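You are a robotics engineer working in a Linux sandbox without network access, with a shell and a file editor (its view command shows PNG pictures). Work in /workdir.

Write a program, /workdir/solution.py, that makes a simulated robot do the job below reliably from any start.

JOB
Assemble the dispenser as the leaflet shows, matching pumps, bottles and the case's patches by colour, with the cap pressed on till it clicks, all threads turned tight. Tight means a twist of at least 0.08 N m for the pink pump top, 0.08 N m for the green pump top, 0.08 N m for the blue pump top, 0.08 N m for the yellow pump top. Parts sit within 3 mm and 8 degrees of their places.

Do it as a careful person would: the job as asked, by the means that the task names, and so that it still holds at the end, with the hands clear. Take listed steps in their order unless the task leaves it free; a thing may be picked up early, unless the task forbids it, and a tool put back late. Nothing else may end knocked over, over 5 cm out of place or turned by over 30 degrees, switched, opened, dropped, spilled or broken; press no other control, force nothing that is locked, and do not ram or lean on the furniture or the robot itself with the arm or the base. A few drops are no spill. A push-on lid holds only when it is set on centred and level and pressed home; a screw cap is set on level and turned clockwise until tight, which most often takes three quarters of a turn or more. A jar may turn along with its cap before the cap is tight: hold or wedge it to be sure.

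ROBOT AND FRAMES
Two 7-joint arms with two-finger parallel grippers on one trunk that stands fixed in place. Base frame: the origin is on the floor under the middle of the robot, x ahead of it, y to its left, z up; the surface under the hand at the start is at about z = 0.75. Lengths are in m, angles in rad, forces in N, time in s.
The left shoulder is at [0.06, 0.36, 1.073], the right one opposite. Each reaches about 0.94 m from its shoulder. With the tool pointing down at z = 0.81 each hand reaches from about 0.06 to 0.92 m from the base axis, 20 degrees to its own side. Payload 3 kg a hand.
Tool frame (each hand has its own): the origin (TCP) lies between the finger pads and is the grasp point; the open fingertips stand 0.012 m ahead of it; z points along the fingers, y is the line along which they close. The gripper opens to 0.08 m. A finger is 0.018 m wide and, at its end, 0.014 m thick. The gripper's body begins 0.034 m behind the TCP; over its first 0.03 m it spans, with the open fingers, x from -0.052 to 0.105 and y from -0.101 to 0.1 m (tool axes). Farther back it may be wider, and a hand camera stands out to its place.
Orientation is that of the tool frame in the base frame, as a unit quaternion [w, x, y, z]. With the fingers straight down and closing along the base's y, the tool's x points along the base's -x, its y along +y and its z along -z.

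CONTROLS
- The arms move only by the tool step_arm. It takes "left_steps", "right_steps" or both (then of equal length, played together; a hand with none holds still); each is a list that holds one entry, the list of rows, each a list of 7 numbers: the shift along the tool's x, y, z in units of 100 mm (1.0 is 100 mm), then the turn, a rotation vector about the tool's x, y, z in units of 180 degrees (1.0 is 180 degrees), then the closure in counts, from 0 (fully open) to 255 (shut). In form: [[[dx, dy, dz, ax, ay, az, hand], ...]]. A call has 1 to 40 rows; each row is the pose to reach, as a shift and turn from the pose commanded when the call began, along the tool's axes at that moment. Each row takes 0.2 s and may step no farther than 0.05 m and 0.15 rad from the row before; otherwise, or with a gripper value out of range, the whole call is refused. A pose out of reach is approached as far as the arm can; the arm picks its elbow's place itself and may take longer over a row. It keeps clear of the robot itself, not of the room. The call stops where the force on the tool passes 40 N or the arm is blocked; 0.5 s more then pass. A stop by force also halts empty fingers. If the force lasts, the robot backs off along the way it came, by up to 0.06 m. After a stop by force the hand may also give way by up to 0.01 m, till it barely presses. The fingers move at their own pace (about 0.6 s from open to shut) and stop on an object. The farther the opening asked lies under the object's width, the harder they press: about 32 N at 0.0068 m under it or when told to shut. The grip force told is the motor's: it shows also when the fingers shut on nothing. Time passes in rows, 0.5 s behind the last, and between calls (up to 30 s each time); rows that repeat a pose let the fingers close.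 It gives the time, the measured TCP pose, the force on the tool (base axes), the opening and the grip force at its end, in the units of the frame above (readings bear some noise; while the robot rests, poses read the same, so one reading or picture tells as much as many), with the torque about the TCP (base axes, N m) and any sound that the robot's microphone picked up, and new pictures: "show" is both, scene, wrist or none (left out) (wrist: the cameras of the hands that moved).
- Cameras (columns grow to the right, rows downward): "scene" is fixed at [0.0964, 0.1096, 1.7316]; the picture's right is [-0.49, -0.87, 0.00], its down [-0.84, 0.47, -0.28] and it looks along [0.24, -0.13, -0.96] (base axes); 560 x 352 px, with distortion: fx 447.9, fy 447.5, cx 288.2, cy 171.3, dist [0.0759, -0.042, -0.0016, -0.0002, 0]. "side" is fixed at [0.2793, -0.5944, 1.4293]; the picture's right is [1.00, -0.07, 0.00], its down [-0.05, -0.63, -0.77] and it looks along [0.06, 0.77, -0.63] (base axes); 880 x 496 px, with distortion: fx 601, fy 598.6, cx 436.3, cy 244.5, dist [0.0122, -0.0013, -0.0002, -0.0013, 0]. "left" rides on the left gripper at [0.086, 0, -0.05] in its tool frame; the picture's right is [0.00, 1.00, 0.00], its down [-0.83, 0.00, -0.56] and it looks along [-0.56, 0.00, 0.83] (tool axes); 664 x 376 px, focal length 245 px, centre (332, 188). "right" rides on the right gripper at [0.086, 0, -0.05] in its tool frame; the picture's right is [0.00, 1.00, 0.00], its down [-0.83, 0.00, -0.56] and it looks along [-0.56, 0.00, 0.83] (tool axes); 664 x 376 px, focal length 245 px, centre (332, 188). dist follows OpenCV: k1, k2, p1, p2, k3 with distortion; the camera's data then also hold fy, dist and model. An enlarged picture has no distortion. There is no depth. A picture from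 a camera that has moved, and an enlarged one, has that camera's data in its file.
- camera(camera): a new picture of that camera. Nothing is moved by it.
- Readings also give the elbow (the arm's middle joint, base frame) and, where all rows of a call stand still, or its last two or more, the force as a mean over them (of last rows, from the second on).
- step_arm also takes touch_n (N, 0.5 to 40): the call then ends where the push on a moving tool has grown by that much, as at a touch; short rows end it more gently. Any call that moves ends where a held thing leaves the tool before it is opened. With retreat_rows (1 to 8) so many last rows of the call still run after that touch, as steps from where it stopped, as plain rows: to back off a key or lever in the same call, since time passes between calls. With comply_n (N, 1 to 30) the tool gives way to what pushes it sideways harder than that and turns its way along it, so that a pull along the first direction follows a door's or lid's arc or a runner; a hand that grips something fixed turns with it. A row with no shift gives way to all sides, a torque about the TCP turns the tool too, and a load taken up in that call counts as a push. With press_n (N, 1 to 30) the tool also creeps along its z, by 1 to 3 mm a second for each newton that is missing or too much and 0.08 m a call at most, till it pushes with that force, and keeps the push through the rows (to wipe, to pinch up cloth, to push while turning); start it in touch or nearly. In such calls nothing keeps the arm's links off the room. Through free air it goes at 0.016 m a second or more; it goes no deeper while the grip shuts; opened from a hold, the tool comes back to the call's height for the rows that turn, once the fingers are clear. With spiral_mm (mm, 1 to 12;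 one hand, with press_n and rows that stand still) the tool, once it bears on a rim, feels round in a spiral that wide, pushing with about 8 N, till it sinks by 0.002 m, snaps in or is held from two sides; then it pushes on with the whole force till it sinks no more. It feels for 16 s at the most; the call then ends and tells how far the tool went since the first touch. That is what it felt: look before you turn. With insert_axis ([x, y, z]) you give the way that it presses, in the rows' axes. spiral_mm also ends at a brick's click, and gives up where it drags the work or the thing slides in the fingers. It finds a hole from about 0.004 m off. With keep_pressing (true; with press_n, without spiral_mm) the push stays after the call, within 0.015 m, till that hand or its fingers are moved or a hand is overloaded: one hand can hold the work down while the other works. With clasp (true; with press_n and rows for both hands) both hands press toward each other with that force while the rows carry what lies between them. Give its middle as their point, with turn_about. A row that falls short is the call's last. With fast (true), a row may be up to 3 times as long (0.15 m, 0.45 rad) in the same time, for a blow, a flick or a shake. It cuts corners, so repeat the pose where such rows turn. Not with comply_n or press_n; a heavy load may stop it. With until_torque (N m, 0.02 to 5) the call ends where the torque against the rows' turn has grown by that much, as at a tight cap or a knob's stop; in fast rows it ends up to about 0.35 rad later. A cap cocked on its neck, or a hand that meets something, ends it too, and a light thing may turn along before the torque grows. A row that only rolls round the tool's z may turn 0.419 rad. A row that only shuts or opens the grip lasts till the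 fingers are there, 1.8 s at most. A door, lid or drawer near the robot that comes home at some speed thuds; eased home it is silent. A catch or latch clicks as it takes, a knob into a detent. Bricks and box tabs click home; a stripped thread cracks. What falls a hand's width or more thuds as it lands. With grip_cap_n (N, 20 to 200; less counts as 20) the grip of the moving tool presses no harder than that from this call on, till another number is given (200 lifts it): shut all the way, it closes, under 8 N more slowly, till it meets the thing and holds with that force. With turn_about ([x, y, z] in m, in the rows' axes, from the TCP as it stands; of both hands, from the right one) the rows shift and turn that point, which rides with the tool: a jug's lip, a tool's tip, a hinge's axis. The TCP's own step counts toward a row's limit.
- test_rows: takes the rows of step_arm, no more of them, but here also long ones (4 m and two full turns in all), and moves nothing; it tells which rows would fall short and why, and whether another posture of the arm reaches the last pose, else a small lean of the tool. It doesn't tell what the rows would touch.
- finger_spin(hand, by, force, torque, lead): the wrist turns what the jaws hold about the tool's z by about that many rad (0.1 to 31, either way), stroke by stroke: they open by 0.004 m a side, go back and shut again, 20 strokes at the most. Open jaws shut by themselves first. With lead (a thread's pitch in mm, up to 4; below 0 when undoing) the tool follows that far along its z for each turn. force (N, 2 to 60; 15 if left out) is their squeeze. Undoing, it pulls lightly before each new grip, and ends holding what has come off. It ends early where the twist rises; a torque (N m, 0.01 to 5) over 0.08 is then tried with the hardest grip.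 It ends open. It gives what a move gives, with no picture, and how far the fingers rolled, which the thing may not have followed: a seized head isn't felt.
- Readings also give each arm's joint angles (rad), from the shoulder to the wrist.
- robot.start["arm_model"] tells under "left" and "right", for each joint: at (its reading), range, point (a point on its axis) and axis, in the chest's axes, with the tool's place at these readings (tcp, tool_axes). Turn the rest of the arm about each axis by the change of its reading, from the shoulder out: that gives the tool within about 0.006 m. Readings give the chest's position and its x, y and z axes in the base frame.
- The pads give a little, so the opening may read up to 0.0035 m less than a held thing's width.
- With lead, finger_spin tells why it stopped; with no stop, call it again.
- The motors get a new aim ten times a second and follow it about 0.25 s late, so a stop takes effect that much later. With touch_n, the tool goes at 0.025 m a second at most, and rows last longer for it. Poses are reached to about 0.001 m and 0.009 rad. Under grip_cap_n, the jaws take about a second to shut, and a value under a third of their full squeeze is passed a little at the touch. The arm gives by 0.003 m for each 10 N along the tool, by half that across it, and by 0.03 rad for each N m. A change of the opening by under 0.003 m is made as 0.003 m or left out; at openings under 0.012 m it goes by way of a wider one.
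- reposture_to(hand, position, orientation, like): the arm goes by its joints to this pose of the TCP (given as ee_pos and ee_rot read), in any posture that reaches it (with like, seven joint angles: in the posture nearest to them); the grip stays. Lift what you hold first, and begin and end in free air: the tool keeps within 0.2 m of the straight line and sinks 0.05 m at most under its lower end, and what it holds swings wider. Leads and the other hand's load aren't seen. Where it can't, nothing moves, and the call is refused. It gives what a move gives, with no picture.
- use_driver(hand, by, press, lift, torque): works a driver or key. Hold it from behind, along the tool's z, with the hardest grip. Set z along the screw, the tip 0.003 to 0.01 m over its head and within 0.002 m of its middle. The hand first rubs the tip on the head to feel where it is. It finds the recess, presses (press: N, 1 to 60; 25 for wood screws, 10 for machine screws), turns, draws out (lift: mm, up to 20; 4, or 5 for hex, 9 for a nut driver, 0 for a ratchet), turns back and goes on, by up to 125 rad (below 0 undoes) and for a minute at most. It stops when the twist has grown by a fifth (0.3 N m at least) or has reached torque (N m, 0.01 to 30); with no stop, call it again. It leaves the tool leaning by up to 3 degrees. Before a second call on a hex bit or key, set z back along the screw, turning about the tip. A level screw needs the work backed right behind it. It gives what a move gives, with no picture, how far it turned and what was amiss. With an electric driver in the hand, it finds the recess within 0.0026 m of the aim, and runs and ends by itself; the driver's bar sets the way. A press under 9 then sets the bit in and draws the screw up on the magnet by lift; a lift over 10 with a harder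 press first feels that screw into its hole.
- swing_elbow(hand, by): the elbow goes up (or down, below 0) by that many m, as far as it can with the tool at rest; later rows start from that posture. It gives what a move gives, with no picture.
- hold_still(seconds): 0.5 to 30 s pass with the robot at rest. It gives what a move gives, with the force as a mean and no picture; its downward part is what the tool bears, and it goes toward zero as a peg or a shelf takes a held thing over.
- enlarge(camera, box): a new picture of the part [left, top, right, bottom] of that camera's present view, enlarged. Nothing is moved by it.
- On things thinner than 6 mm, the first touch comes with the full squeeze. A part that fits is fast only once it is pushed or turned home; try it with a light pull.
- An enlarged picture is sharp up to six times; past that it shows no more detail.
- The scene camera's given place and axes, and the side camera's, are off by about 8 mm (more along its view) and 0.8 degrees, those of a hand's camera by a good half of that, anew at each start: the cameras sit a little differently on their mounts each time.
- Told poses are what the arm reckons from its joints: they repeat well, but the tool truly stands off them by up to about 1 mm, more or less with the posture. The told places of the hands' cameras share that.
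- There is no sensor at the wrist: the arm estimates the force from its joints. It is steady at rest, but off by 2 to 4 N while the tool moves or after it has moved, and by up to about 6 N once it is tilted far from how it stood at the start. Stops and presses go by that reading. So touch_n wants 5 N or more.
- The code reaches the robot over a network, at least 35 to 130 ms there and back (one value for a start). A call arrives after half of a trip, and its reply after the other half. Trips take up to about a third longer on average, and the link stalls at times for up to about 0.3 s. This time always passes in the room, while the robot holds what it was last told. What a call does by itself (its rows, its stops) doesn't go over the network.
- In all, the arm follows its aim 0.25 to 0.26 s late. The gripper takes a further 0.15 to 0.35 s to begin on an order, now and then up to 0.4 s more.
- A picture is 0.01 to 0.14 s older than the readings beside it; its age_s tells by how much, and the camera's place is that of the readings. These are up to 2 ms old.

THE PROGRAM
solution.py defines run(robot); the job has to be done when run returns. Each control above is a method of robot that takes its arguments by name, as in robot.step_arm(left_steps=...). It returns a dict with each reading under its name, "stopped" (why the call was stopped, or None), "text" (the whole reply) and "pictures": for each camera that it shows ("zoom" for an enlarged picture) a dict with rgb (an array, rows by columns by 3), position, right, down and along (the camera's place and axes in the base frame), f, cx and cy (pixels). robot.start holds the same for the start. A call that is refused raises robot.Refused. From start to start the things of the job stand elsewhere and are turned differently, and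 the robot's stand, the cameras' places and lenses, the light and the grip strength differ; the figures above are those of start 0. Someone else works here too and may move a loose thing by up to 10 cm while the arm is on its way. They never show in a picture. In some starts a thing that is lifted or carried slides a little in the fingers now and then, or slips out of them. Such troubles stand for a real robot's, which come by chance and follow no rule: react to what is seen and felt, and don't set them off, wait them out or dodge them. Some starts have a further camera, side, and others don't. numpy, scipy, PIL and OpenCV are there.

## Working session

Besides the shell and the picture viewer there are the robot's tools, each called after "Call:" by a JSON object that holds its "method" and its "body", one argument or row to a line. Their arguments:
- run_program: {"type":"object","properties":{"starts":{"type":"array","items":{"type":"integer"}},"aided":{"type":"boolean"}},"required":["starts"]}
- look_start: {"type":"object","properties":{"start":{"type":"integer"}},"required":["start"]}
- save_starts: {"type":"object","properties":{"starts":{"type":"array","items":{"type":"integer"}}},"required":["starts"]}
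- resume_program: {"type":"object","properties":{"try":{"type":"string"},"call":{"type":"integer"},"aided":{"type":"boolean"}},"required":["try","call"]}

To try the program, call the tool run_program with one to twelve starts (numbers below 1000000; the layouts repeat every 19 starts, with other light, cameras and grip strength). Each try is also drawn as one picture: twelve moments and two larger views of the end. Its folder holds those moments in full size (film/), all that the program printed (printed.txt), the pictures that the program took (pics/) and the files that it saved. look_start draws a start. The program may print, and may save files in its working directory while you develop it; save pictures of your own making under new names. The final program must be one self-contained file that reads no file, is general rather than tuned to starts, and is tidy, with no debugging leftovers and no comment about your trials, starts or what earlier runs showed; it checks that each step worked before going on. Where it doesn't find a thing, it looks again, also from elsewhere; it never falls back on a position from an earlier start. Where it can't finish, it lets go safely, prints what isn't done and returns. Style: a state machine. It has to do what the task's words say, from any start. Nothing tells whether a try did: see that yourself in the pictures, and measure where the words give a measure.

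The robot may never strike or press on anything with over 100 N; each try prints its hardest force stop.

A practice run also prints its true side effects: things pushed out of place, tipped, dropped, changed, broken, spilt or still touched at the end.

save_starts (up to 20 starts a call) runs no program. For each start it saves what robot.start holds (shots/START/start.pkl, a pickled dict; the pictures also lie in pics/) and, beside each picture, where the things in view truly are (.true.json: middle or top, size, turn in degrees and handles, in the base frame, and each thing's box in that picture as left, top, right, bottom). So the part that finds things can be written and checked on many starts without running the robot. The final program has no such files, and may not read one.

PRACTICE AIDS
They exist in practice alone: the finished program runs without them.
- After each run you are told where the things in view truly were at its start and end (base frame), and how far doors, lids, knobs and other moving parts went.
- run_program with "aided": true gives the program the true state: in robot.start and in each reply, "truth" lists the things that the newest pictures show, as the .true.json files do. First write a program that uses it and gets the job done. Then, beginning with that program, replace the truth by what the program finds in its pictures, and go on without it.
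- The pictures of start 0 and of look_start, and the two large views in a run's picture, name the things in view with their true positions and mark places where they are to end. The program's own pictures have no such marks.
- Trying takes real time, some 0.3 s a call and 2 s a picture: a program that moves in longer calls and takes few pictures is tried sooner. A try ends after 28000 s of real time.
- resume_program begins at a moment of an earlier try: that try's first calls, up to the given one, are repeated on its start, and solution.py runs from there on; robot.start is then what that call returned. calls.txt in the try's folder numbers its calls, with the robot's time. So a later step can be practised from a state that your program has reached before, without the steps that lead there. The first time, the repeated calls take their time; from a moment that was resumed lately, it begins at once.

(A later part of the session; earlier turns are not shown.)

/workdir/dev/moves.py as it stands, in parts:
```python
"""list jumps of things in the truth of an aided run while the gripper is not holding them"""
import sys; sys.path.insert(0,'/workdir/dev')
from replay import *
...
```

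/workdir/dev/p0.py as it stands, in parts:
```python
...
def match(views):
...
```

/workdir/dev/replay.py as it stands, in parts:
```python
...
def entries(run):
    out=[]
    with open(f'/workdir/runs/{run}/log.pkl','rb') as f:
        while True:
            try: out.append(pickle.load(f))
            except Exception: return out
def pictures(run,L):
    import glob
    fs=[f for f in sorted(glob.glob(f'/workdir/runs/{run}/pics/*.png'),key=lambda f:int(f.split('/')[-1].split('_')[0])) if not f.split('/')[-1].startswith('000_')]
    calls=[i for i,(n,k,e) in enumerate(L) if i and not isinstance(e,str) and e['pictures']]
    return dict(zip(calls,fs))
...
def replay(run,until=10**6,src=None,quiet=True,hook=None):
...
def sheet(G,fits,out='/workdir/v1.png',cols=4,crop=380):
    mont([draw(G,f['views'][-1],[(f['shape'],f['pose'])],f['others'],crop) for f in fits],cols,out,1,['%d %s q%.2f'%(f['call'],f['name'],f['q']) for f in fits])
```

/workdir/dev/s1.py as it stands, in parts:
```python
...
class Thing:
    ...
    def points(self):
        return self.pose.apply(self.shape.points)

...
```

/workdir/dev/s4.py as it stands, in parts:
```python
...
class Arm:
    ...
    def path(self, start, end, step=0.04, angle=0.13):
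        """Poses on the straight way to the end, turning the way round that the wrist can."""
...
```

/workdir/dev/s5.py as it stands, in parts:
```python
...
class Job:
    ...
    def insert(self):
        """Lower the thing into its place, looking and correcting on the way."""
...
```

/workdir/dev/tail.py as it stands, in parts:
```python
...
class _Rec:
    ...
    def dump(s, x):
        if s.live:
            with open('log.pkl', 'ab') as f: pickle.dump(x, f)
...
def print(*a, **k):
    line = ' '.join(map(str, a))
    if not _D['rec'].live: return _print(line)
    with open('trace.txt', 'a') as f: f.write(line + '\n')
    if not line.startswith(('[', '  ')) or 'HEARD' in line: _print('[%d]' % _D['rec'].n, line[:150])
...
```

```bash
cd /workdir; awk '/^\[374 /{f=1} f' runs/018_start27/trace.txt | grep -v -E "^     (rack|case|cap|yellow|blue|pink|green pump|board)|settle miss" | cut -c1-200 | sed -n 15,60p; python3 dev/moves.py 018_start27 018_start22 018_start28 018_start29 018_start30 018_start32 018_start33 018_start63 017_start50 017_start42 017_start43 017_start44
cat > t1.py <<'E'
import sys; sys.path.insert(0,'dev')
from replay import *
from scipy.spatial.transform import Rotation
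L=entries('018_start27')
for i in list(range(207,226))+list(range(252,259))+list(range(285,324))+list(range(368,384)):
    n,k,e=L[i]
    if isinstance(e,str) or 'left_ee_pos' not in e: continue
    w,x,y,z=e['left_ee_rot']; R=Rotation.from_quat([x,y,z,w]).as_matrix(); p=np.array(e['left_ee_pos'])
    t=[t for t in e.get('truth') or [] if t['name']=='green travel bottle']
    print(i,len(k.get('left_steps',[[]])[0]),k.get('touch_n'),e['time_s'],p.round(3),e['left_grip_width'],e['left_gripper_force'],[(((np.array(t['centre'])-p)@R*1000).round(1),t.get('tilt')) for t in t])
E
python3 t1.py
```

```text
    feel True left [ 0.4 -0.1 17.8] [-1.0, -0.6, 2.8]
    load q 0.8 0.86 in hand [34.  -0.  57.1] [0.4717 0.1861 0.8072] y-98 t0.6 ERR [-0.5 -3.5  0.7] yaw 1 tilt 2
    measure board q 0.67 moved [0.8 0.3 0. ] [0.4372 0.2184 0.75  ] y-8 t0.0 ERR [0.2 0.4 0. ] yaw -0 tilt 0
    feel False left [-0.3  0.   0.6] [-0.6, -1.5, 1.0]
    load q 0.79 0.79 in hand [34.  -0.1 57.1] [0.4727 0.1856 0.7804] y-98 t0.2 ERR [-0.2 -3.4 -0.1] yaw 1 tilt 2
    measure board q 0.63 moved [-0.9 -0.3  0. ] [0.4363 0.2182 0.75  ] y-8 t0.0 ERR [-0.7  0.2  0. ] yaw 0 tilt 0
    feel True left [-0.4 -0.5 17.6] [-0.9, -0.3, 0.4]
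    feel True left [-0.2 -0.7 14.9] [0.5, -1.1, -0.3]
    load q 0.79 0.84 in hand [34.  -0.  57.1] [0.472  0.1855 0.8067] y-98 t0.5 ERR [-0.2 -2.8  0.2] yaw 1 tilt 3
    measure board q 0.66 moved [0.8 2.  0. ] [0.4371 0.2202 0.75  ] y-8 t0.0 ERR [0.1 0.2 0. ] yaw -0 tilt 0
    feel False left [-0.4  0.  -0.2] [0.7, 0.3, 1.1]
    load q 0.81 0.8 in hand [34.  -0.  57.1] [0.4718 0.1878 0.7801] y-98 t0.1 ERR [-1.1 -3.   0.6] yaw 1 tilt 2
    measure board q 0.63 moved [-0.6  1.7  0. ] [0.4365 0.2219 0.75  ] y-8 t0.0 ERR [-0.5  1.9  0. ] yaw 0 tilt 0
    feel True left [ 0.7 -0.7 18.1] [0.8, -1.4, 1.6]
    feel True left [ 0.4 -0.8 18.1] [-0.9, -0.6, 1.2]
    load q 0.78 0.81 in hand [34.  -0.1 57.1] [0.4725 0.1907 0.8065] y-98 t0.4 ERR [-0.1 -3.4  1. ] yaw 1 tilt 2
    measure board q 0.62 moved [ 0.2 -1.   0. ] [0.4366 0.2209 0.75  ] y-8 t0.0 ERR [-0.4  0.9  0. ] yaw 0 tilt 0
    feel False left [-0.5  0.6 -0.6] [-1.1, -2.2, 1.6]
    load q 0.82 0.79 in hand [34.2 -0.1 57. ] [0.4722 0.1898 0.779 ] y-98 t0.3 ERR [-0.8 -3.4  0.5] yaw 1 tilt 2
    measure board q 0.62 moved [-0.4 -0.9  0. ] [0.4363 0.2199 0.75  ] y-8 t0.0 ERR [-0.7 -0.1  0. ] yaw 0 tilt 0
    feel True left [ 0.   0.3 18. ] [-1.0, -0.4, 0.6]
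    feel True left [ 0.2  0.2 18. ] [0.6, -0.9, 1.0]
    load q 0.79 0.81 in hand [33.9 -0.1 57.1] [0.4728 0.1876 0.8065] y-98 t0.1 ERR [-0.1 -3.4  0. ] yaw 0 tilt 2
    measure board q 0.65 moved [0.8 0.2 0. ] [0.437  0.2201 0.75  ] y-8 t0.0 ERR [0.  0.1 0. ] yaw -0 tilt 0
    feel False left [-0.6  0.3 -0.4] [0.0, -0.8, 1.4]
    load q 0.78 0.78 in hand [33.9 -0.1 57.1] [0.4715 0.1878 0.7796] y-98 t0.3 ERR [-0.3 -3.1  0.1] yaw 1 tilt 2
    measure board q 0.61 moved [-1. -0.  0.] [0.4361 0.2201 0.75  ] y-8 t0.0 ERR [-0.9  0.1  0. ] yaw 0 tilt 0
    feel True left [ 0.  -0.2 18. ] [0.2, -2.2, 2.5]
    feel True left [ 0.  0. 18.] [-0.1, -1.1, 2.3]
    load q 0.76 0.73 in hand [34.  -0.  57.1] [0.4702 0.1879 0.8063] y-98 t0.2 ERR [-0.6 -3.  -0.2] yaw 1 tilt 2
    measure board q 0.63 moved [0.8 0.1 0. ] [0.4369 0.2202 0.75  ] y-8 t0.0 ERR [-0.1  0.2  0. ] yaw -0 tilt 0
    feel False left [-0.2  0.2 -0.5] [-0.7, -1.0, 1.3]
    load q 0.8 0.78 in hand [34.  -0.1 57.1] [0.4721 0.1882 0.7799] y-98 t0.3 ERR [-0.8 -3.   0.4] yaw 1 tilt 2
    measure board q 0.66 moved [-0.6 -0.4  0. ] [0.4363 0.2198 0.75  ] y-8 t0.0 ERR [-0.7 -0.2  0. ] yaw 0 tilt 0
    feel True left [ 0.  -1.   4.7] [0.8, -1.0, 2.3]
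[445 t=722 r=1212] release: move the green bottle
[447 t=725 r=1215] check: move the green bottle
    measure green bottle q 0.91 moved [ 0.2 -0.2  0. ] [0.4724 0.1875 0.762 ] y-99 t0.0 ERR [-0.6 -1.5  0.5] yaw -1 tilt 0
[448 t=725 r=1216] decide: move the green bottle
[449 t=725 r=1217] approach: move the green pump
    grasp [0.     0.     0.0142] yaw -144 lean 0 w 0.019
    measure green pump q 0.60 moved [-0.5  1.5  0. ] [ 0.4354 -0.2306  0.838 ] y6 t0.0 ERR [-0.6 -0.6  0.5] yaw -0 tilt 0
    measure green pump q 0.63 moved [0.1 0.1 0. ] [ 0.4355 -0.2305  0.838 ] y6 t0.0 ERR [-0.5 -0.5  0.5] yaw -0 tilt 0
[454 t=732 r=1223] grip: move the green pump
    feel False left [ 0.5 -0.1 -0.4] [-0.8, -1.2, 0.8]
[457 t=736 r=1227] carry: move the green pump
018_start27 green bottle 224-225 [-6 -6 -3]
   slides: LOST 224; green bottle 255 [-1  0 18]; LOST 257; green bottle 288 [ 1 -1 15]; green bottle 307 [ 1 -1  5]; LOST 322
018_start22 
   slides: 
018_start28 
   slides: blue pump top 175 [-2  0  0]
018_start29 
   slides: 
018_start30 
   slides: blue pump top 100 [-3  0 -1]
018_start32 blue bottle 162-163 [-2  1 62]; blue pump top 162-163 [-2  0 62]; blue bottle 164-165 [-2  0 -9]; blue pump top 164-165 [ 1 -1 -9]; blue bottle 165-166 [ 30  -9 -40]; blue pump top 165-166 [ 34 -12 -68]
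   slides: 
018_start33 
   slides: 
018_start63 yellow pump top 91-92 [ 0 -1 -9]
   slides: yellow pump top 40 [ 3 -1 -3]
017_start50 
   slides: yellow pump top 79 [ 2 -1  0]; blue pump top 146 [2 1 0]; pink pump top 320 [ 1 -2 -1]; green pump top 515 [ 2 -1  0]
017_start42 
   slides: 
017_start43 
   slides: 
017_start44 cap 157-158 [-13  44   0]; green pump top 641-642 [16 -5  0]
   slides: yellow pump top 79 [-2  0  1]; blue pump top 165 [2 1 0]; pink pump top 233 [ 3 -1  0]; pink pump top 390 [ 1 -2  0]; green pump top 496 [3 0 1]; green pump top 565 [ 0 -2 -1]
207 2 None 414.1 [0.468 0.408 0.789] 0.0378 0.1 [(array([-1.2,  0.8, 34.6]), 90)]
208 6 6 415.9 [0.468 0.408 0.768] 0.0378 0.1 [(array([12.5,  0.3, 18.6]), 90)]
209 1 None 417.0 [0.468 0.408 0.768] 0.0229 28.2 [(array([12.5,  0.3, 18.5]), 90)]
210 3 None 418.2 [0.468 0.408 0.787] 0.0229 28.6 [(array([12.1,  0.1, 18.9]), 90)]
212 36 None 426.2 [0.486 0.32  0.943] 0.0229 27.7 [(array([11.8, -0.1, 19. ]), 19)]
213 9 None 428.5 [0.488 0.299 0.944] 0.0229 28.1 [(array([12.3,  0.2, 18.7]), 1)]
214 5 None 430.1 [0.488 0.297 0.874] 0.0229 28.1 [(array([11.3,  0.2, 18.3]), 0)]
216 2 None 431.3 [0.488 0.301 0.873] 0.0229 28.2 [(array([12. ,  0.1, 18.3]), 0)]
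217 2 None 432.2 [0.488 0.3   0.873] 0.0229 27.8 [(array([11.9, -0. , 18.4]), 1)]
218 7 6 434.2 [0.487 0.3   0.846] 0.0229 28.3 [(array([12.1, -0.5, 18.6]), 0)]
220 17 None 438.4 [0.487 0.299 1.159] 0.0229 28.6 [(array([11.6,  0.2, 18.9]), 0)]
221 23 None 443.5 [0.432 0.28  1.16 ] 0.0229 28.2 [(array([12.4,  0.1, 19.1]), 72)]
224 10 None 445.6 [0.373 0.161 1.16 ] 0.0 22.0 [(array([-22.5, -79. , 399.7]), 93)]
225 1 None 446.8 [0.373 0.162 1.16 ] 0.038 0.1 [(array([-15.1, -82.2, 404.3]), 90)]
252 2 None 482.7 [0.349 0.037 0.785] 0.038 0.0 [(array([22. ,  0.5, 22.8]), 90)]
253 6 6 484.5 [0.349 0.037 0.765] 0.038 0.0 [(array([22.1,  0.7,  2.6]), 90)]
254 1 None 485.6 [0.349 0.038 0.765] 0.0229 28.1 [(array([21.3,  0. ,  2.8]), 90)]
255 3 None 486.8 [0.349 0.038 0.785] 0.0225 28.5 [(array([19.9,  0.4, 20.7]), 87)]
257 20 None 491.3 [0.518 0.506 0.912] 0.0 22.0 [(array([-41.9,  11.6, 144.3]), 90)]
258 1 None 492.5 [0.518 0.506 0.912] 0.038 0.2 [(array([-41.9,  11.7, 144.4]), 90)]
285 2 None 527.9 [0.52  0.532 0.785] 0.038 0.1 [(array([-19.9,   0.6,  22.7]), 90)]
286 6 6 529.7 [0.52  0.533 0.764] 0.038 0.1 [(array([-20.3,   0.3,   2. ]), 90)]
287 1 None 530.8 [0.52  0.533 0.764] 0.0229 28.2 [(array([-20.3,   0.3,   2. ]), 90)]
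288 3 None 532.0 [0.521 0.533 0.784] 0.0227 28.2 [(array([-18.9,  -0.5,  17.3]), 100)]
290 13 None 535.4 [0.427 0.478 0.889] 0.0225 28.6 [(array([-18.8,  -0.1,  17.9]), 100)]
291 7 None 537.4 [0.427 0.478 0.784] 0.0225 28.3 [(array([-18.7,  -0. ,  18. ]), 99)]
293 2 None 538.5 [0.428 0.478 0.784] 0.0225 27.9 [(array([-19.5,   0.7,  17.1]), 99)]
294 6 6 539.5 [0.428 0.478 0.784] 0.0225 28.4 [(array([-19.5,   0.5,  17.5]), 99)]
295 6 8 540.6 [0.428 0.479 0.782] 0.0225 28.3 [(array([-19.5,   0.3,  16.1]), 95)]
296 2 None 541.6 [0.426 0.477 0.784] 0.0225 28.2 [(array([-19.6,  -0.1,  15.3]), 95)]
297 20 None 546.1 [0.426 0.478 1.16 ] 0.0225 28.1 [(array([-20.1,   0. ,  16.2]), 95)]
298 8 None 548.3 [0.404 0.211 1.16 ] 0.0225 28.3 [(array([-20.1,   0.8,  15.2]), 108)]
301 10 None 551.0 [ 0.372 -0.122  1.159] 0.0225 27.9 [(array([-20.2,   0.5,  15.4]), 103)]
304 9 None 553.5 [0.38  0.18  1.162] 0.0225 27.7 [(array([-19.8,   0.3,  15.5]), 103)]
307 10 None 556.2 [0.435 0.478 1.159] 0.0225 28.1 [(array([-18.7,  -0.5,  20.2]), 95)]
311 3 None 560.9 [0.435 0.477 1.18 ] 0.0225 27.4 [(array([-19.5,  -0.4,  20. ]), 95)]
313 15 None 564.6 [0.458 0.538 0.892] 0.0225 28.3 [(array([-18.6,  -0.6,  20.2]), 102)]
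314 7 None 566.5 [0.457 0.539 0.785] 0.0225 27.9 [(array([-19.1,   0.3,  19.4]), 99)]
316 2 None 567.7 [0.458 0.538 0.786] 0.0225 28.0 [(array([-18.6,  -0.5,  19.6]), 100)]
317 2 None 568.6 [0.458 0.538 0.785] 0.0225 27.8 [(array([-18.7,  -0.5,  19.2]), 99)]
318 2 None 569.6 [0.458 0.538 0.784] 0.0225 28.5 [(array([-19.4,  -0.1,  18.3]), 98)]
319 7 6 570.7 [0.457 0.537 0.782] 0.0225 27.8 [(array([-20.6,  -0.4,  16.6]), 94)]
320 6 8 571.7 [0.457 0.536 0.78 ] 0.0225 27.6 [(array([-20.4,   0.4,  17.1]), 94)]
321 2 None 572.6 [0.458 0.538 0.784] 0.0225 28.1 [(array([-20.3,  -0. ,  16.1]), 94)]
322 20 None 575.5 [0.457 0.537 1.013] 0.0 22.1 [(array([105.2,  62.7, 249.4]), 87)]
323 1 None 576.7 [0.457 0.537 1.013] 0.038 0.1 [(array([103.1,  62.8, 251.5]), 90)]
368 2 None 639.0 [0.5   0.448 0.788] 0.0378 0.1 [(array([-6. ,  0.2, 33.5]), 90)]
369 6 6 640.7 [0.5   0.448 0.768] 0.0378 0.2 [(array([10. ,  0.2, 20.5]), 90)]
370 1 None 641.9 [0.5   0.448 0.768] 0.0229 27.7 [(array([10. ,  0.2, 20.5]), 90)]
371 3 None 643.1 [0.5   0.447 0.787] 0.0229 28.0 [(array([ 9. , -0.3, 20.6]), 90)]
373 32 None 650.2 [0.475 0.192 0.942] 0.0229 27.7 [(array([ 8.6, -0.5, 20.7]), 0)]
374 5 None 651.8 [0.474 0.191 0.874] 0.0229 28.1 [(array([ 8.9, -0.2, 20.3]), 0)]
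376 2 None 652.9 [0.475 0.193 0.874] 0.0229 28.4 [(array([ 9.3, -0.1, 20.2]), 0)]
377 2 None 653.9 [0.474 0.194 0.874] 0.0229 27.8 [(array([ 9.4,  0.3, 20.2]), 0)]
378 2 None 654.8 [0.474 0.193 0.873] 0.0229 27.8 [(array([ 9.4, -0.1, 20. ]), 0)]
379 7 6 656.8 [0.474 0.193 0.846] 0.0229 27.7 [(array([ 8.8, -0.2, 20.6]), 0)]
381 2 None 658.0 [0.474 0.194 0.846] 0.0229 28.3 [(array([ 8.7, -0.4, 20.7]), 2)]
382 2 None 658.9 [0.473 0.194 0.846] 0.0229 28.1 [(array([ 9. , -0.3, 20.8]), 2)]
383 2 None 659.9 [0.473 0.194 0.846] 0.0229 27.6 [(array([ 9.2, -0.2, 20.6]), 2)]
```

```bash
cd /workdir; export OMP_NUM_THREADS=1 OPENBLAS_NUM_THREADS=1; cat > t2.py <<'E'
import sys; sys.path.insert(0,'dev')
from replay import *
import time; t=time.time()
G,fits=replay('018_start27',until=392)
F=[f for f in fits if f['call']>=210 and f['name'] in('green bottle','board')]
for f in F: f['views']=f['views']
print(time.time()-t,[(f['call'],f['name'][:5],round(f['q'],2)) for f in F])
sel=[f for f in F if f['call'] in (219,256,289,375,380) ]
sheet(G,sel[:12],cols=4,crop=380)
E
timeout 570 python3 t2.py
```

```text
129.73116087913513 [(211, 'green', np.float64(0.85)), (211, 'green', np.float64(0.85)), (215, 'green', np.float64(0.72)), (215, 'green', np.float64(0.79)), (215, 'board', np.float64(0.44)), (219, 'green', np.float64(0.69)), (219, 'green', np.float64(0.78)), (219, 'board', np.float64(0.27)), (249, 'green', np.float64(0.92)), (249, 'green', np.float64(0.91)), (251, 'green', np.float64(0.89)), (251, 'green', np.float64(0.89)), (256, 'green', np.float64(0.14)), (256, 'green', np.float64(0.55)), (282, 'green', np.float64(0.89)), (282, 'green', np.float64(0.86)), (284, 'green', np.float64(0.86)), (284, 'green', np.float64(0.83)), (289, 'green', np.float64(0.23)), (289, 'green', np.float64(0.43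)), (292, 'green', np.float64(0.22)), (292, 'green', np.float64(0.39)), (312, 'green', np.float64(0.23)), (312, 'green', np.float64(0.26)), (315, 'green', np.float64(0.24)), (315, 'green', np.float64(0.28)), (345, 'green', np.float64(0.91)), (345, 'green', np.float64(0.92)), (347, 'green', np.float64(0.89)), (347, 'green', np.float64(0.89)), (352, 'green', np.float64(0.88)), (352, 'green', np.float64(0.89)), (355, 'green', np.float64(0.54)), (355, 'green', np.float64(0.56)), (360, 'green', np.float64(0.89)), (360, 'green', np.float64(0.83)), (365, 'green', np.float64(0.9)), (365, 'green', np.float64(0.9)), (367, 'green', np.float64(0.9)), (367, 'green', np.float64(0.9)), (372, 'green', np.float64(0.89)), (372, 'green', np.float64(0.89)), (375, 'green', np.float64(0.7)), (375, 'green', np.float64(0.74)), (375, 'board', np.float64(0.56)), (380, 'green', np.float64(0.68)), (380, 'green', np.float64(0.82)), (380, 'board', np.float64(0.53)), (388, 'green', np.float64(0.79)), (388, 'green', np.float64(0.79)), (388, 'board', np.float64(0.55)), (391, 'green', np.float64(0.79)), (391, 'green', np.float64(0.79)), (391, 'board', np.float64(0.53))]
```

View /workdir/v1.png

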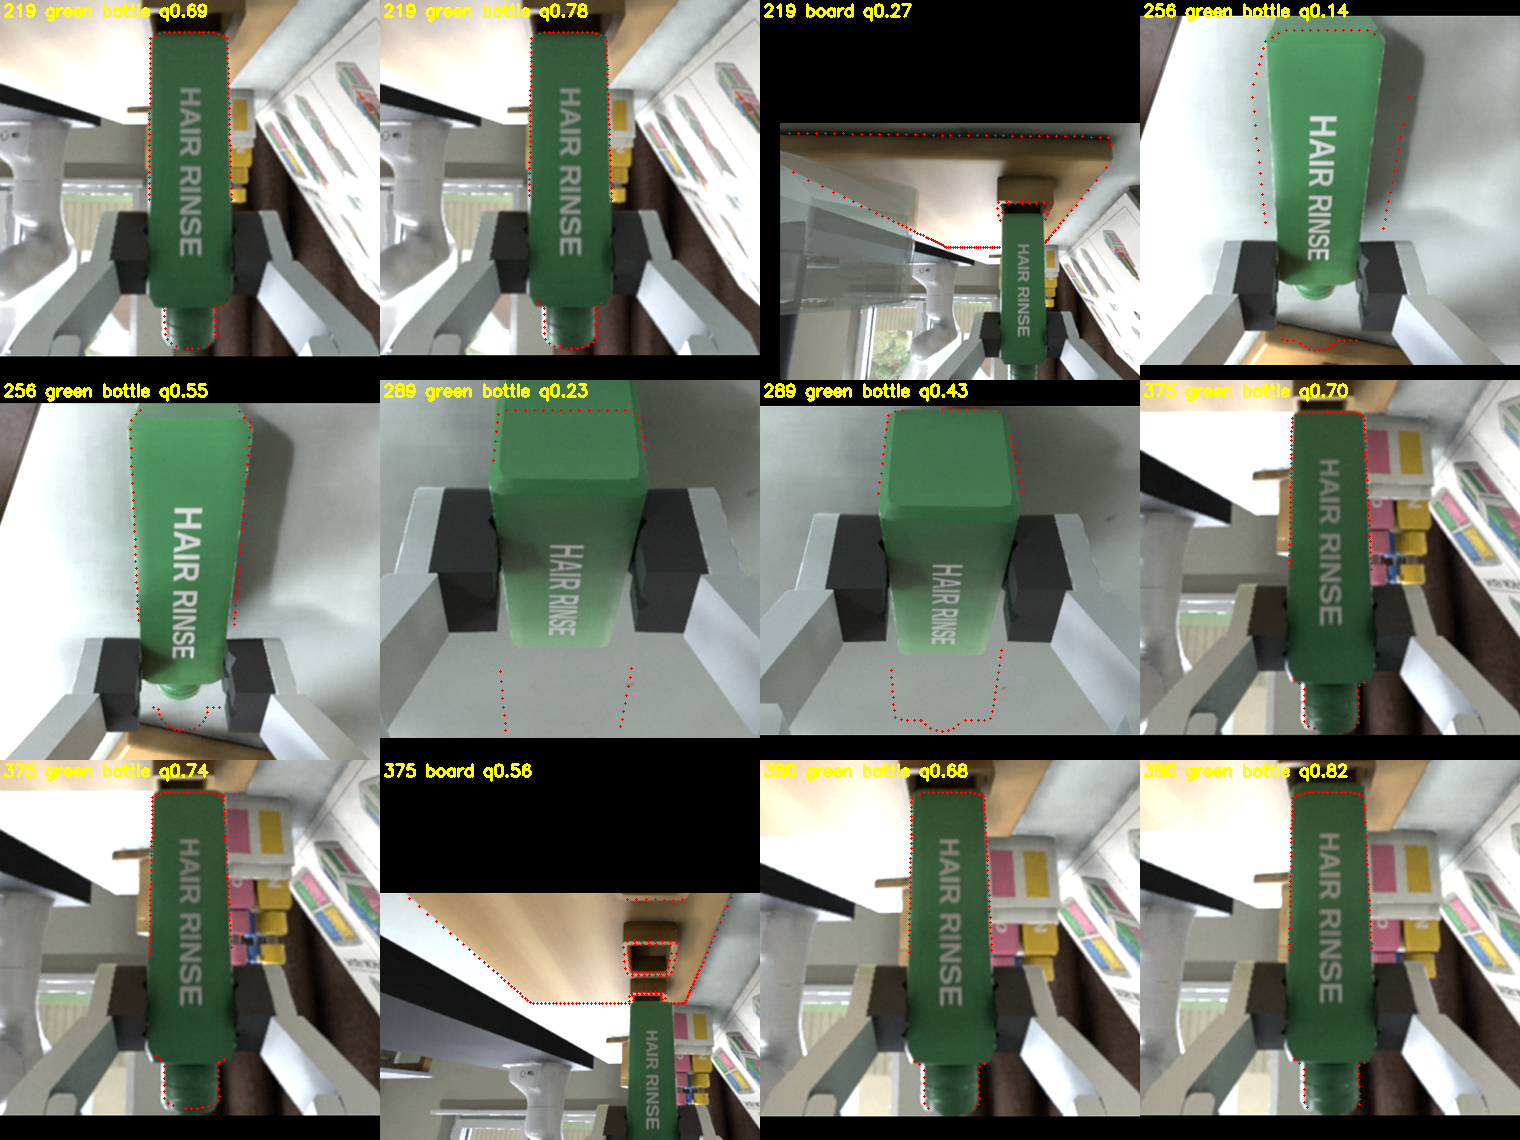

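```bash
cd /workdir; cat > dev/stats.py <<'E'
"""stats from traces: tries per insertion, load qualities, host qualities"""
import sys,re,glob,collections,numpy as np
tries=collections.defaultdict(list); lq=collections.defaultdict(list); hq=collections.defaultdict(list); ck=collections.defaultdict(list)
for f in sorted(sum([glob.glob(f'/workdir/runs/{p}*/trace.txt') for p in sys.argv[1:]],[])):
    run=f.split('/')[-2]; st=None
    for line in open(f):
        m=re.match(r'\[(\d+) t=\S+ r=\S+\] (\w+): (.*)',line)
        if m:
            if st=='insert' and n>2: tries[kind].append('%s@%s:%d'%(run[4:],c,n//2))
            c,st,step=m.groups(); n=0
            kind='cap' if 'cap' in step else 'pump' if 'pump' in step else 'disp' if 'case' in step else 'bottle'
            continue
        m=re.match(r'\s+load q (\S+) (\S+)',line)
        if m: lq[kind,st].append((float(m[1]),float(m[2]),run[4:]+'@'+c))
        if line.startswith('    settle') and st=='insert': n+=1
        m=re.match(r'\s+measure (.*) q (\S+) moved',line)
        if m and st=='insert': hq[kind,n%2].append((float(m[2]),run[4:]+'@'+c))
        if m and st in('check','approach'): ck[kind,st].append((float(m[2]),run[4:]+'@'+c))
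print(dict(tries))
for k,v in sorted(lq.items()):
    a=np.array([x[:2] for x in v]); print('load',k,len(v),np.percentile(a[:,0],[5,50]).round(2),sorted(v)[:3],'gain',sorted([(round(y-x,2),r) for x,y,r in v])[-3:])
for k,v in sorted(hq.items()): print('host',k,len(v),np.percentile([x[0] for x in v],[5,50]).round(2),sorted(v)[:4])
for k,v in sorted(ck.items()): print('thing',k,len(v),np.percentile([x[0] for x in v],[5,50]).round(2),sorted(v)[:4])
E
python3 dev/stats.py 018 017_start42 017_start43; grep -n -B3 -A28 "^\[3[0-9] .*insert" runs/018_start63/trace.txt | cut -c1-190 | head -40
```

```text
{'bottle': ['start27@374:7', 'start29@229:4', 'start30@235:3'], 'disp': ['start63@332:2']}
load ('bottle', 'carry') 24 [0.23 0.85] [(0.14, 0.55, 'start27@254'), (0.23, 0.26, 'start27@310'), (0.23, 0.43, 'start27@287')] gain [(0.15, 'start42@56'), (0.2, 'start27@287'), (0.41, 'start27@254')]
load ('bottle', 'insert') 59 [0.64 0.79] [(0.22, 0.39, 'start27@291'), (0.24, 0.28, 'start27@314'), (0.54, 0.56, 'start27@354')] gain [(0.14, 'start27@374'), (0.16, 'start29@229'), (0.17, 'start27@291')]
load ('cap', 'carry') 9 [0.7  0.81] [(0.67, 0.69, 'start28@336'), (0.74, 0.73, 'start29@339'), (0.77, 0.79, 'start43@300')] gain [(0.02, 'start43@300'), (0.06, 'start33@280'), (0.08, 'start30@338')]
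load ('cap', 'insert') 9 [0.66 0.73] [(0.64, 0.74, 'start30@342'), (0.7, 0.7, 'start29@343'), (0.72, 0.71, 'start33@284')] gain [(0.02, 'start28@340'), (0.02, 'start43@304'), (0.1, 'start30@342')]
load ('disp', 'carry') 38 [0.74 0.86] [(0.69, 0.76, 'start32@86'), (0.71, 0.72, 'start28@199'), (0.75, 0.84, 'start32@146')] gain [(0.07, 'start32@86'), (0.09, 'start32@146'), (0.11, 'start33@202')]
load ('disp', 'insert') 78 [0.63 0.86] [(0.52, 0.4, 'start42@352'), (0.55, 0.59, 'start32@150'), (0.61, 0.41, 'start63@332')] gain [(0.11, 'start33@206'), (0.12, 'start29@70'), (0.12, 'start33@206')]
load ('pump', 'carry') 38 [0.77 0.83] [(0.71, 0.74, 'start63@293'), (0.74, 0.75, 'start63@30'), (0.77, 0.8, 'start32@53')] gain [(0.03, 'start63@293'), (0.04, 'start29@145'), (0.04, 'start29@33')]
load ('pump', 'insert') 76 [0.7  0.84] [(0.54, 0.63, 'start63@297'), (0.62, 0.64, 'start63@34'), (0.64, 0.68, 'start63@297')] gain [(0.11, 'start63@140'), (0.13, 'start27@38'), (0.15, 'start32@58')]
host ('bottle', 0) 25 [0.59 0.66] [(0.52, 'start27@214'), (0.59, 'start29@229'), (0.59, 'start43@54'), (0.61, 'start29@229')]
host ('bottle', 1) 25 [0.53 0.61] [(0.35, 'start27@214'), (0.53, 'start29@229'), (0.53, 'start43@54'), (0.54, 'start29@229')]
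host ('cap', 0) 9 [0.59 0.68] [(0.57, 'start43@304'), (0.62, 'start63@367'), (0.65, 'start27@519'), (0.68, 'start29@343')]
host ('cap', 1) 9 [0.86 1.05] [(0.85, 'start42@375'), (0.88, 'start28@340'), (0.97, 'start63@367'), (1.01, 'start33@284')]
host ('disp', 0) 39 [0.66 0.79] [(0.59, 'start27@496'), (0.65, 'start29@319'), (0.66, 'start30@314'), (0.66, 'start43@279')]
host ('disp', 1) 39 [0.72 0.78] [(0.68, 'start32@150'), (0.72, 'start27@70'), (0.72, 'start29@70'), (0.72, 'start33@206')]
host ('pump', 0) 38 [0.8  0.96] [(0.7, 'start29@284'), (0.72, 'start63@297'), (0.82, 'start27@38'), (0.83, 'start63@34')]
host ('pump', 1) 38 [0.78 0.97] [(0.75, 'start63@34'), (0.77, 'start43@137'), (0.78, 'start29@284'), (0.86, 'start22@37')]
thing ('bottle', 'approach') 46 [0.89 0.94] [(0.86, 'start22@197'), (0.86, 'start28@72'), (0.89, 'start22@197'), (0.89, 'start28@72')]
thing ('bottle', 'check') 20 [0.9  0.93] [(0.88, 'start43@40'), (0.9, 'start22@218'), (0.9, 'start32@43'), (0.91, 'start27@359')]
thing ('cap', 'approach') 18 [0.72 0.82] [(0.72, 'start30@329'), (0.72, 'start43@291'), (0.74, 'start29@330'), (0.74, 'start30@329')]
thing ('cap', 'check') 9 [0.68 0.71] [(0.68, 'start42@386'), (0.69, 'start29@353'), (0.69, 'start43@318'), (0.7, 'start33@296')]
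thing ('disp', 'approach') 76 [0.88 0.95] [(0.78, 'start32@78'), (0.84, 'start32@138'), (0.86, 'start32@138'), (0.87, 'start33@247')]
thing ('disp', 'check') 38 [0.77 0.86] [(0.24, 'start32@163'), (0.76, 'start32@99'), (0.77, 'start28@325'), (0.78, 'start33@269')]
thing ('pump', 'approach') 157 [0.66 0.91] [(0.49, 'start63@61'), (0.51, 'start63@84'), (0.55, 'start43@235'), (0.55, 'start63@84')]
thing ('pump', 'check') 38 [0.57 0.63] [(0.42, 'start63@43'), (0.54, 'start32@66'), (0.57, 'start22@164'), (0.58, 'start22@105')]
25-[30 t=66 r=406] carry: move the yellow pump
26-    goal [0.7175 0.2071 0.844 ] yaw -85 lean 38 w 0.0187
27-    load q 0.74 0.75 in hand [10.5 -0.  14.2] [ 0.7089 -0.2152  0.9201] y-6 t0.2 ERR [-1.1  0.7 -0.4] yaw 0 tilt 0
28:[34 t=72 r=416] insert: move the yellow pump
29-    load q 0.74 0.77 in hand [10.6  0.  14.1] [0.7167 0.2071 0.9279] y-85 t0.4 ERR [-0.3  1.2 -0.6] yaw -0 tilt 0
30-    measure yellow bottle q 0.83 moved [0.3 0.7 0. ] [0.7178 0.2078 0.762 ] y93 t0.0 ERR [-1.2  1.8  0.5] yaw -2 tilt 0
31-    settle miss [ 0.   0.4 -0. ]
32-    feel False left [-0.1  0.2 -0.2] [0.1, -0.4, 2.0]
33-    load q 0.62 0.64 in hand [10.6  0.  14.1] [0.7177 0.2081 0.8736] y-86 t0.1 ERR [-0.3  1.   0.1] yaw -0 tilt 0
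34-    measure yellow bottle q 0.75 moved [ 0.3  0.2 -1.4] [0.7181 0.208  0.7606] y95 t2.8 ERR [-0.7 -0.2 -1. ] yaw -0 tilt 0
35-    settle miss [0.1 0.1 0.1]
36-    feel True left [ 1.  -0.4 11.9] [1.2, -0.8, 0.8]
37-    feel True left [ 0.6  0.  10.9] [2.0, -0.1, 1.2]
38-[41 t=81 r=430] release: move the yellow pump
39-[43 t=84 r=433] check: move the yellow pump
40-    measure yellow pump q 0.42 moved [ 0.2 -2.1  2.3] [0.7186 0.2019 0.8447] y-84 t2.1 ERR [ 0.5 -5.4 -5.7] yaw -0 tilt 8
41-Setback (move the yellow pump): the yellow pump is not where it was put
42-[44 t=84 r=434] recover: move the yellow pump
43-[46 t=88 r=436] survey: move the yellow pump
44-     board [0.6809 0.1766 0.75  ] y5 t0.0 ERR [-0.1  0.6  0. ] yaw 0 tilt 0
45-     rack [ 0.7139 -0.1904  0.75  ] y-6 t0.0 ERR [ 0.9 -1.4  0. ] yaw 0 tilt 0
46-     case [0.7294 0.001  0.75  ] y-26 t0.0 ERR [-0.6  1.   0. ] yaw -0 tilt 0
47-     yellow bottle [0.718  0.207  0.7608] y93 t0.6 ERR [-1.3  0.6 -0.7] yaw -2 tilt 0
48-     blue bottle [0.7273 0.0998 0.762 ] y3 t0.0 ERR [-0.7  0.8  0.5] yaw -2 tilt 0
49-     pink bottle [0.7226 0.1532 0.762 ] y4 t0.0 ERR [-0.4  0.2  0.5] yaw -1 tilt 0
50-     green bottle [0.6705 0.3124 0.7614] y93 t90.0 ERR [-0.   0.8 -0.6] yaw 34 tilt 90
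51-     blue pump [ 0.721  -0.1083  0.838 ] y-6 t0.0 ERR [0.  0.7 0.5] yaw 0 tilt 0
52-     pink pump [ 0.7157 -0.162   0.838 ] y-6 t0.0 ERR [-0.3 -0.   0.5] yaw 0 tilt 0
53-     green pump [ 0.7059 -0.271   0.838 ] y-6 t0.0 ERR [ 0.9 -1.   0.5] yaw 0 tilt 0
54-     cap [0.6598 0.1387 0.762 ] y24 t0.0 ERR [-0.2  0.7  0.5] yaw 0 tilt 0
55-[61 t=104 r=462] decide: move the yellow pump
56-[61 t=104 r=462] approach: screw the yellow pump tight
```

```bash
cd /workdir; for s in "29 229" "30 235"; do set -- $s; grep -B7 -A22 "^\[$2 .*insert" runs/018_start$1/trace.txt | grep -v settle | cut -c1-150; echo; done; grep -h -A1 "insert: move the green bottle$" runs/01[78]_start{22,42,43,50,63,28,33}/trace.txt 2>/dev/null| grep load | cut -c1-150; sed -n 56,100p runs/018_start63/trace.txt | grep -v "^     " | cut -c1-170
```

```text
    measure green bottle q 0.92 moved [ 0.6 -0.   0. ] [0.3623 0.436  0.7614] y-0 t90.0 ERR [-2.2 -0.1 -0.6] yaw -0 tilt 90
    measure green bottle q 0.89 moved [-0.1  0.   0. ] [0.3622 0.4361 0.7614] y-0 t90.0 ERR [-2.3 -0.  -0.6] yaw -0 tilt 90
[221 t=423 r=853] grip: move the green bottle
    feel False left [ 0.1  0.1 -0.2] [0.0, -0.6, 1.5]
[224 t=427 r=855] carry: move the green bottle
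    goal [0.3641 0.2316 0.762 ] yaw -171 lean 49 w 0.0228
    load q 0.85 0.92 in hand [46.   0.  48.2] [0.3619 0.4365 0.7812] y-0 t90.1 ERR [-1.6  0.3  0.1] yaw 14 tilt 90
[229 t=440 r=873] insert: move the green bottle
    load q 0.76 0.81 in hand [45.9  0.1 48.1] [0.3632 0.231  0.8083] y-172 t0.2 ERR [-2.  -0.2 -0.2] yaw 0 tilt 0
    measure board q 0.65 moved [ 0.3 -1.   0. ] [0.3366 0.1447 0.75  ] y8 t0.0 ERR [-0.4 -0.3  0. ] yaw 0 tilt 0
    feel False left [0.  0.5 0.6] [0.1, -0.8, 1.6]
    load q 0.72 0.88 in hand [45.2 -0.  51.3] [0.3614 0.2307 0.7787] y-172 t1.7 ERR [-3.2 -0.3 -1.9] yaw 0 tilt 1
    measure board q 0.53 moved [ 1.3 -0.5  0. ] [0.3379 0.1442 0.75  ] y8 t0.0 ERR [ 0.9 -0.8  0. ] yaw 0 tilt 0
    feel True left [ 0.5 -0.1 15.2] [0.6, -1.6, 0.8]
    feel True left [ 0.3 -0.1 15.2] [0.1, -1.3, 1.9]
    load q 0.83 0.84 in hand [44.7 -0.1 51.6] [0.3643 0.2299 0.8074] y-171 t0.6 ERR [-3.3  0.1 -2.1] yaw -0 tilt 1
    measure board q 0.59 moved [-0.9  0.6  0. ] [0.3371 0.1448 0.75  ] y8 t0.0 ERR [ 0.1 -0.2  0. ] yaw 0 tilt 0
    feel False left [-0.1  0.3  0.1] [0.9, -0.5, 2.0]
    load q 0.86 0.88 in hand [45.3 -0.  51.3] [0.3655 0.2306 0.7801] y-172 t0.4 ERR [-3.8 -0.3 -2.4] yaw 0 tilt 1
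    measure board q 0.58 moved [ 0.6 -0.4  0. ] [0.3376 0.1444 0.75  ] y9 t0.0 ERR [ 0.6 -0.6  0. ] yaw 1 tilt 0
    feel True left [ 0.2  0.2 15.8] [0.9, -1.0, 0.4]
    feel True left [ 0.2  0.5 15.7] [0.4, -1.9, 0.5]
    load q 0.83 0.83 in hand [44.7 -0.1 51.6] [0.3641 0.23   0.807 ] y-171 t0.6 ERR [-3.4 -0.  -1.5] yaw -0 tilt 1
    measure board q 0.64 moved [-1.2  0.   0. ] [0.3364 0.1444 0.75  ] y8 t0.0 ERR [-0.6 -0.6  0. ] yaw 0 tilt 0
    feel False left [-0.8  0.2  0.4] [0.4, -1.0, 1.3]

    measure green bottle q 0.98 moved [ 0.1 -0.2  0. ] [0.3813 0.2535 0.7614] y-0 t90.0 ERR [-0.2  0.2 -0.6] yaw -0 tilt 90
    measure green bottle q 0.99 moved [0.1 0.1 0. ] [0.3814 0.2536 0.7614] y-0 t90.0 ERR [-0.1  0.3 -0.6] yaw -0 tilt 90
[228 t=435 r=849] grip: move the green bottle
    feel False left [-0.4 -0.5 -0.1] [0.1, -0.5, -0.1]
[231 t=439 r=851] carry: move the green bottle
    goal [0.3668 0.1334 0.762 ] yaw -91 lean 53 w 0.0230
    load q 0.93 0.94 in hand [48.6  0.4 44.8] [0.382  0.2537 0.7821] y-1 t90.4 ERR [-0.5  0.1 -0.2] yaw 0 tilt 90
[235 t=449 r=864] insert: move the green bottle
    load q 0.78 0.83 in hand [48.4  0.2 45. ] [0.3672 0.1319 0.8062] y-91 t0.6 ERR [ 0.5  0.3 -0.3] yaw 0 tilt 0
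    measure board q 0.75 moved [ 1.2 -0.3  0. ] [0.3266 0.0529 0.75  ] y-1 t0.0 ERR [ 0.6 -1.1  0. ] yaw -0 tilt 0
    feel False left [ 0.4  0.3 -0.4] [-1.8, -0.1, 0.3]
    load q 0.76 0.83 in hand [48.5  0.  44.9] [0.3687 0.1333 0.7794] y-91 t0.1 ERR [ 0.6  0.3 -0.1] yaw 0 tilt 0
    measure board q 0.57 moved [-0.3 -2.7  0. ] [0.3263 0.0501 0.75  ] y-1 t0.0 ERR [ 0.3 -3.9  0. ] yaw -0 tilt 0
    feel True left [-0.5 -0.2 18.1] [-3.6, -0.4, 1.0]
    feel True left [-0.6 -0.1 17.8] [-3.0, -0.6, -0.6]
    load q 0.76 0.82 in hand [47.8  0.2 45.4] [0.3685 0.1298 0.8072] y-91 t0.7 ERR [ 1.3  0.3 -0.3] yaw 0 tilt 1
    measure board q 0.73 moved [0.4 2.6 0. ] [0.3267 0.0527 0.75  ] y-1 t0.0 ERR [ 0.7 -1.3  0. ] yaw 0 tilt 0
    feel False left [-0.3 -0.3 -0.2] [-2.0, -0.4, 0.3]
    load q 0.76 0.83 in hand [48.   0.1 45.3] [0.3673 0.1331 0.7798] y-91 t0.3 ERR [ 0.5 -0.1  0.3] yaw 0 tilt 0
    measure board q 0.54 moved [-0.3 -1.8  0. ] [0.3264 0.0508 0.75  ] y-1 t0.0 ERR [ 0.4 -3.2  0. ] yaw 0 tilt 0
    feel True left [ 0.3  0.3 17. ] [-2.5, 0.4, -0.7]
    feel True left [-0.  -0.2 15.9] [-3.5, 1.1, 0.3]
    load q 0.78 0.84 in hand [48.3  0.1 45. ] [0.3678 0.1314 0.8068] y-91 t0.4 ERR [0.7 0.2 0.2] yaw 0 tilt 1
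    measure board q 0.72 moved [0.4 1.1 0. ] [0.3268 0.0519 0.75  ] y-1 t0.0 ERR [ 0.8 -1.1  0. ] yaw -0 tilt 0
    feel False left [-0.3  0.2  0.7] [-3.0, 1.4, -0.5]

    load q 0.7 0.81 in hand [-65.7   0.    3.8] [0.3715 0.4001 0.7817] y45 t90.2 ERR [-1.1 -0.4 -0.4] yaw 14 tilt 90
    load q 0.78 0.83 in hand [43.2  0.2 50.8] [0.4912 0.1939 0.8071] y-89 t0.1 ERR [-0.9  1.  -0.4] yaw -1 tilt 1
    load q 0.69 0.66 in hand [45.   0.3  3.1] [0.4204 0.3933 0.7805] y90 t89.9 ERR [ 0.3  0.8 -4.4] yaw 5 tilt 84
    load q 0.81 0.82 in hand [43.6  0.1 50.2] [0.341  0.2058 0.8068] y-168 t0.1 ERR [-0.1 -0.1 -0.7] yaw 0 tilt 0
    load q 0.91 0.92 in hand [66.   0.1  3.2] [0.361  0.5634 0.7813] y45 t89.9 ERR [ 0.4 -1.1 -0.7] yaw -9 tilt 90
    load q 0.8 0.84 in hand [37.7 -0.2 55. ] [0.4069 0.3461 0.8079] y-100 t0.4 ERR [-0.8 -0.9 -0.6] yaw -0 tilt 0
    load q 0.74 0.78 in hand [45.1 -1.   2.7] [0.4751 0.4591 0.7815] y-0 t90.1 ERR [-0.4 -0.9  0.4] yaw 1 tilt 90
    load q 0.82 0.87 in hand [38.1 -0.5 54.4] [0.528  0.3345 0.8079] y174 t0.2 ERR [-0.8 -0.6  0.4] yaw -0 tilt 1
    load q 0.0 0.0 in hand [-48.6  -0.2  47.6] [0.5285 0.3359 0.8064] y84 t0.3 ERR [ 1.2 -1.3 -0.1] yaw -1 tilt 0
    load q 0.92 0.96 in hand [66.   0.3  3.4] [0.5991 0.4655 0.7812] y45 t89.9 ERR [-0.4 -0.1 -0.7] yaw 42 tilt 90
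    load q 0.79 0.86 in hand [46.1 -0.1 48. ] [0.7128 0.2613 0.8065] y-85 t0.3 ERR [0.1 0.1 0. ] yaw 0 tilt 0
    load q 0.89 0.9 in hand [ 0.6 -0.  67.7] [0.4353 0.2538 0.8066] y-93 t0.7 ERR [0.1 1.3 0.1] yaw -1 tilt 0
[61 t=104 r=462] approach: screw the yellow pump tight
    grasp [0.    0.    0.096] yaw 33 lean 1 w 0.019
    measure yellow bottle q 0.49 moved [0.  4.2 1.4] [0.718  0.2112 0.7622] y99 t4.6 ERR [1.4 2.5 0.6] yaw 4 tilt 0
Setback (screw the yellow pump tight): the yellow bottle is not where it was
[64 t=118 r=470] recover: screw the yellow pump tight
[66 t=121 r=472] survey: screw the yellow pump tight
[84 t=136 r=499] decide: screw the yellow pump tight
[84 t=136 r=499] approach: screw the yellow pump tight
    grasp [0.    0.    0.096] yaw 40 lean 5 w 0.019
    measure yellow bottle q 0.55 moved [1.2 0.1 0.3] [0.7195 0.2116 0.7667] y104 t4.5 ERR [0.6 2.1 5.1] yaw 9 tilt 0
    measure yellow bottle q 0.51 moved [-0.8 -1.8  1.2] [0.7187 0.2098 0.7679] y103 t3.9 ERR [-0.3  0.8  6.3] yaw 8 tilt 0
[89 t=152 r=510] screw: screw the yellow pump tight
    feel False left [-0.1  0.4 -0.8] [2.1, 0.0, 0.3]
    spin None 12.008 5 [0.7186 0.2022 0.862 ]
[93 t=197 r=557] decide: screw the yellow pump tight
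[93 t=197 r=557] approach: screw the yellow pump tight
    grasp [0.    0.    0.096] yaw 43 lean 4 w 0.019
    measure yellow bottle q 0.90 moved [ 0.2 -2.1 -5.9] [0.7189 0.2077 0.762 ] y100 t0.0 ERR [0.9 0.7 0.5] yaw 8 tilt 0
    measure yellow bottle q 0.86 moved [-0.2 -0.1  0. ] [0.7187 0.2076 0.762 ] y97 t0.0 ERR [0.7 0.6 0.5] yaw 5 tilt 0
[98 t=205 r=566] screw: screw the yellow pump tight
    feel False left [-0.3 -0.2 -0.4] [1.7, -0.1, 0.2]
    spin the twist at the wrist rose to the torque asked for 2.339 3 [0.7193 0.2066 0.857 ]
[102 t=226 r=590] decide: screw the yellow pump tight
[103 t=226 r=591] approach: move the yellow bottle to the case
    grasp [0.     0.     0.0922] yaw 52 lean 0 w 0.019
    measure yellow bottle q 0.95 moved [-0.8 -0.4  0. ] [0.718  0.2072 0.762 ] y95 t0.0 ERR [-0.   0.2  0.5] yaw 0 tilt 0
    measure yellow bottle q 0.94 moved [-0. -0.  0.] [0.7179 0.2072 0.762 ] y96 t0.0 ERR [-0.1  0.2  0.5] yaw 1 tilt 0
[108 t=233 r=597] grip: move the yellow bottle to the case
    feel False left [-0.2 -0.3 -0.3] [0.4, -0.7, 0.8]
[111 t=237 r=600] carry: move the yellow bottle to the case
    goal [0.7462 0.0069 0.752 ] yaw -71 lean 0 w 0.0189
    load q 0.84 0.88 in hand [ 1.   0.8 91.7] [0.7167 0.2066 0.7879] y95 t0.8 ERR [-0.7 -0.   0.4] yaw 0 tilt 0
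[115 t=245 r=610] insert: move the yellow bottle to the case
    load q 0.81 0.82 in hand [-0.1  0.1 91.8] [0.746  0.0061 0.8703] y-26 t0.7 ERR [-0.1  0.6 -0.2] yaw -0 tilt 1
```

```bash
cd /workdir
cat > dev/collect.py <<'E'
"""collect the single-view fits of a run into runs/RUN/fits.pkl (plain data)"""
import sys; sys.path.insert(0,'/workdir/dev')
from replay import *
run=sys.argv[1]
G,fits=replay(run)
L=entries(run); P=pictures(run,L)
def pp(p): return None if p is None else (p.pos,p.rot)
out=[]
for f in fits:
    if len(f['views'])!=1: continue
    v=f['views'][0]
    out.append(dict(call=f['call'],name=f['name'],guess=pp(f['guess']),pose=pp(f['pose']),q=f['q'],spread=f['spread'],pivot=f['pivot'],axes=f['axes'],truth=f['truth'],
      others=[(o.name,len(o.shape.solids),pp(o.pose)) for o in f['others']],nsol=len(f['shape'].solids),top=f['shape'].points[:,2].max(),error=pp(v.lens.error),cast=v.lens.cast,file=P.get(f['call']),
      pic={k:x for k,x in list(L[f['call']][2]['pictures'].values())[0].items()} if L[f['call']][2]['pictures'] else None,opening=np.linalg.norm(v.blockers[0][0]-v.blockers[3][0])))
pickle.dump(out,open(f'/workdir/runs/{run}/fits.pkl','wb')); print(run,len(out))
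E
export OMP_NUM_THREADS=1 OPENBLAS_NUM_THREADS=1
(for r in 018_start27 018_start29 018_start30 018_start22 018_start63; do python3 dev/collect.py $r; done > o1.txt 2>&1 &) ; (for r in 018_start33 018_start28 017_start42 017_start43 018_start32; do python3 dev/collect.py $r; done > o2.txt 2>&1 &); sleep 1
```

```text
(no output)
```

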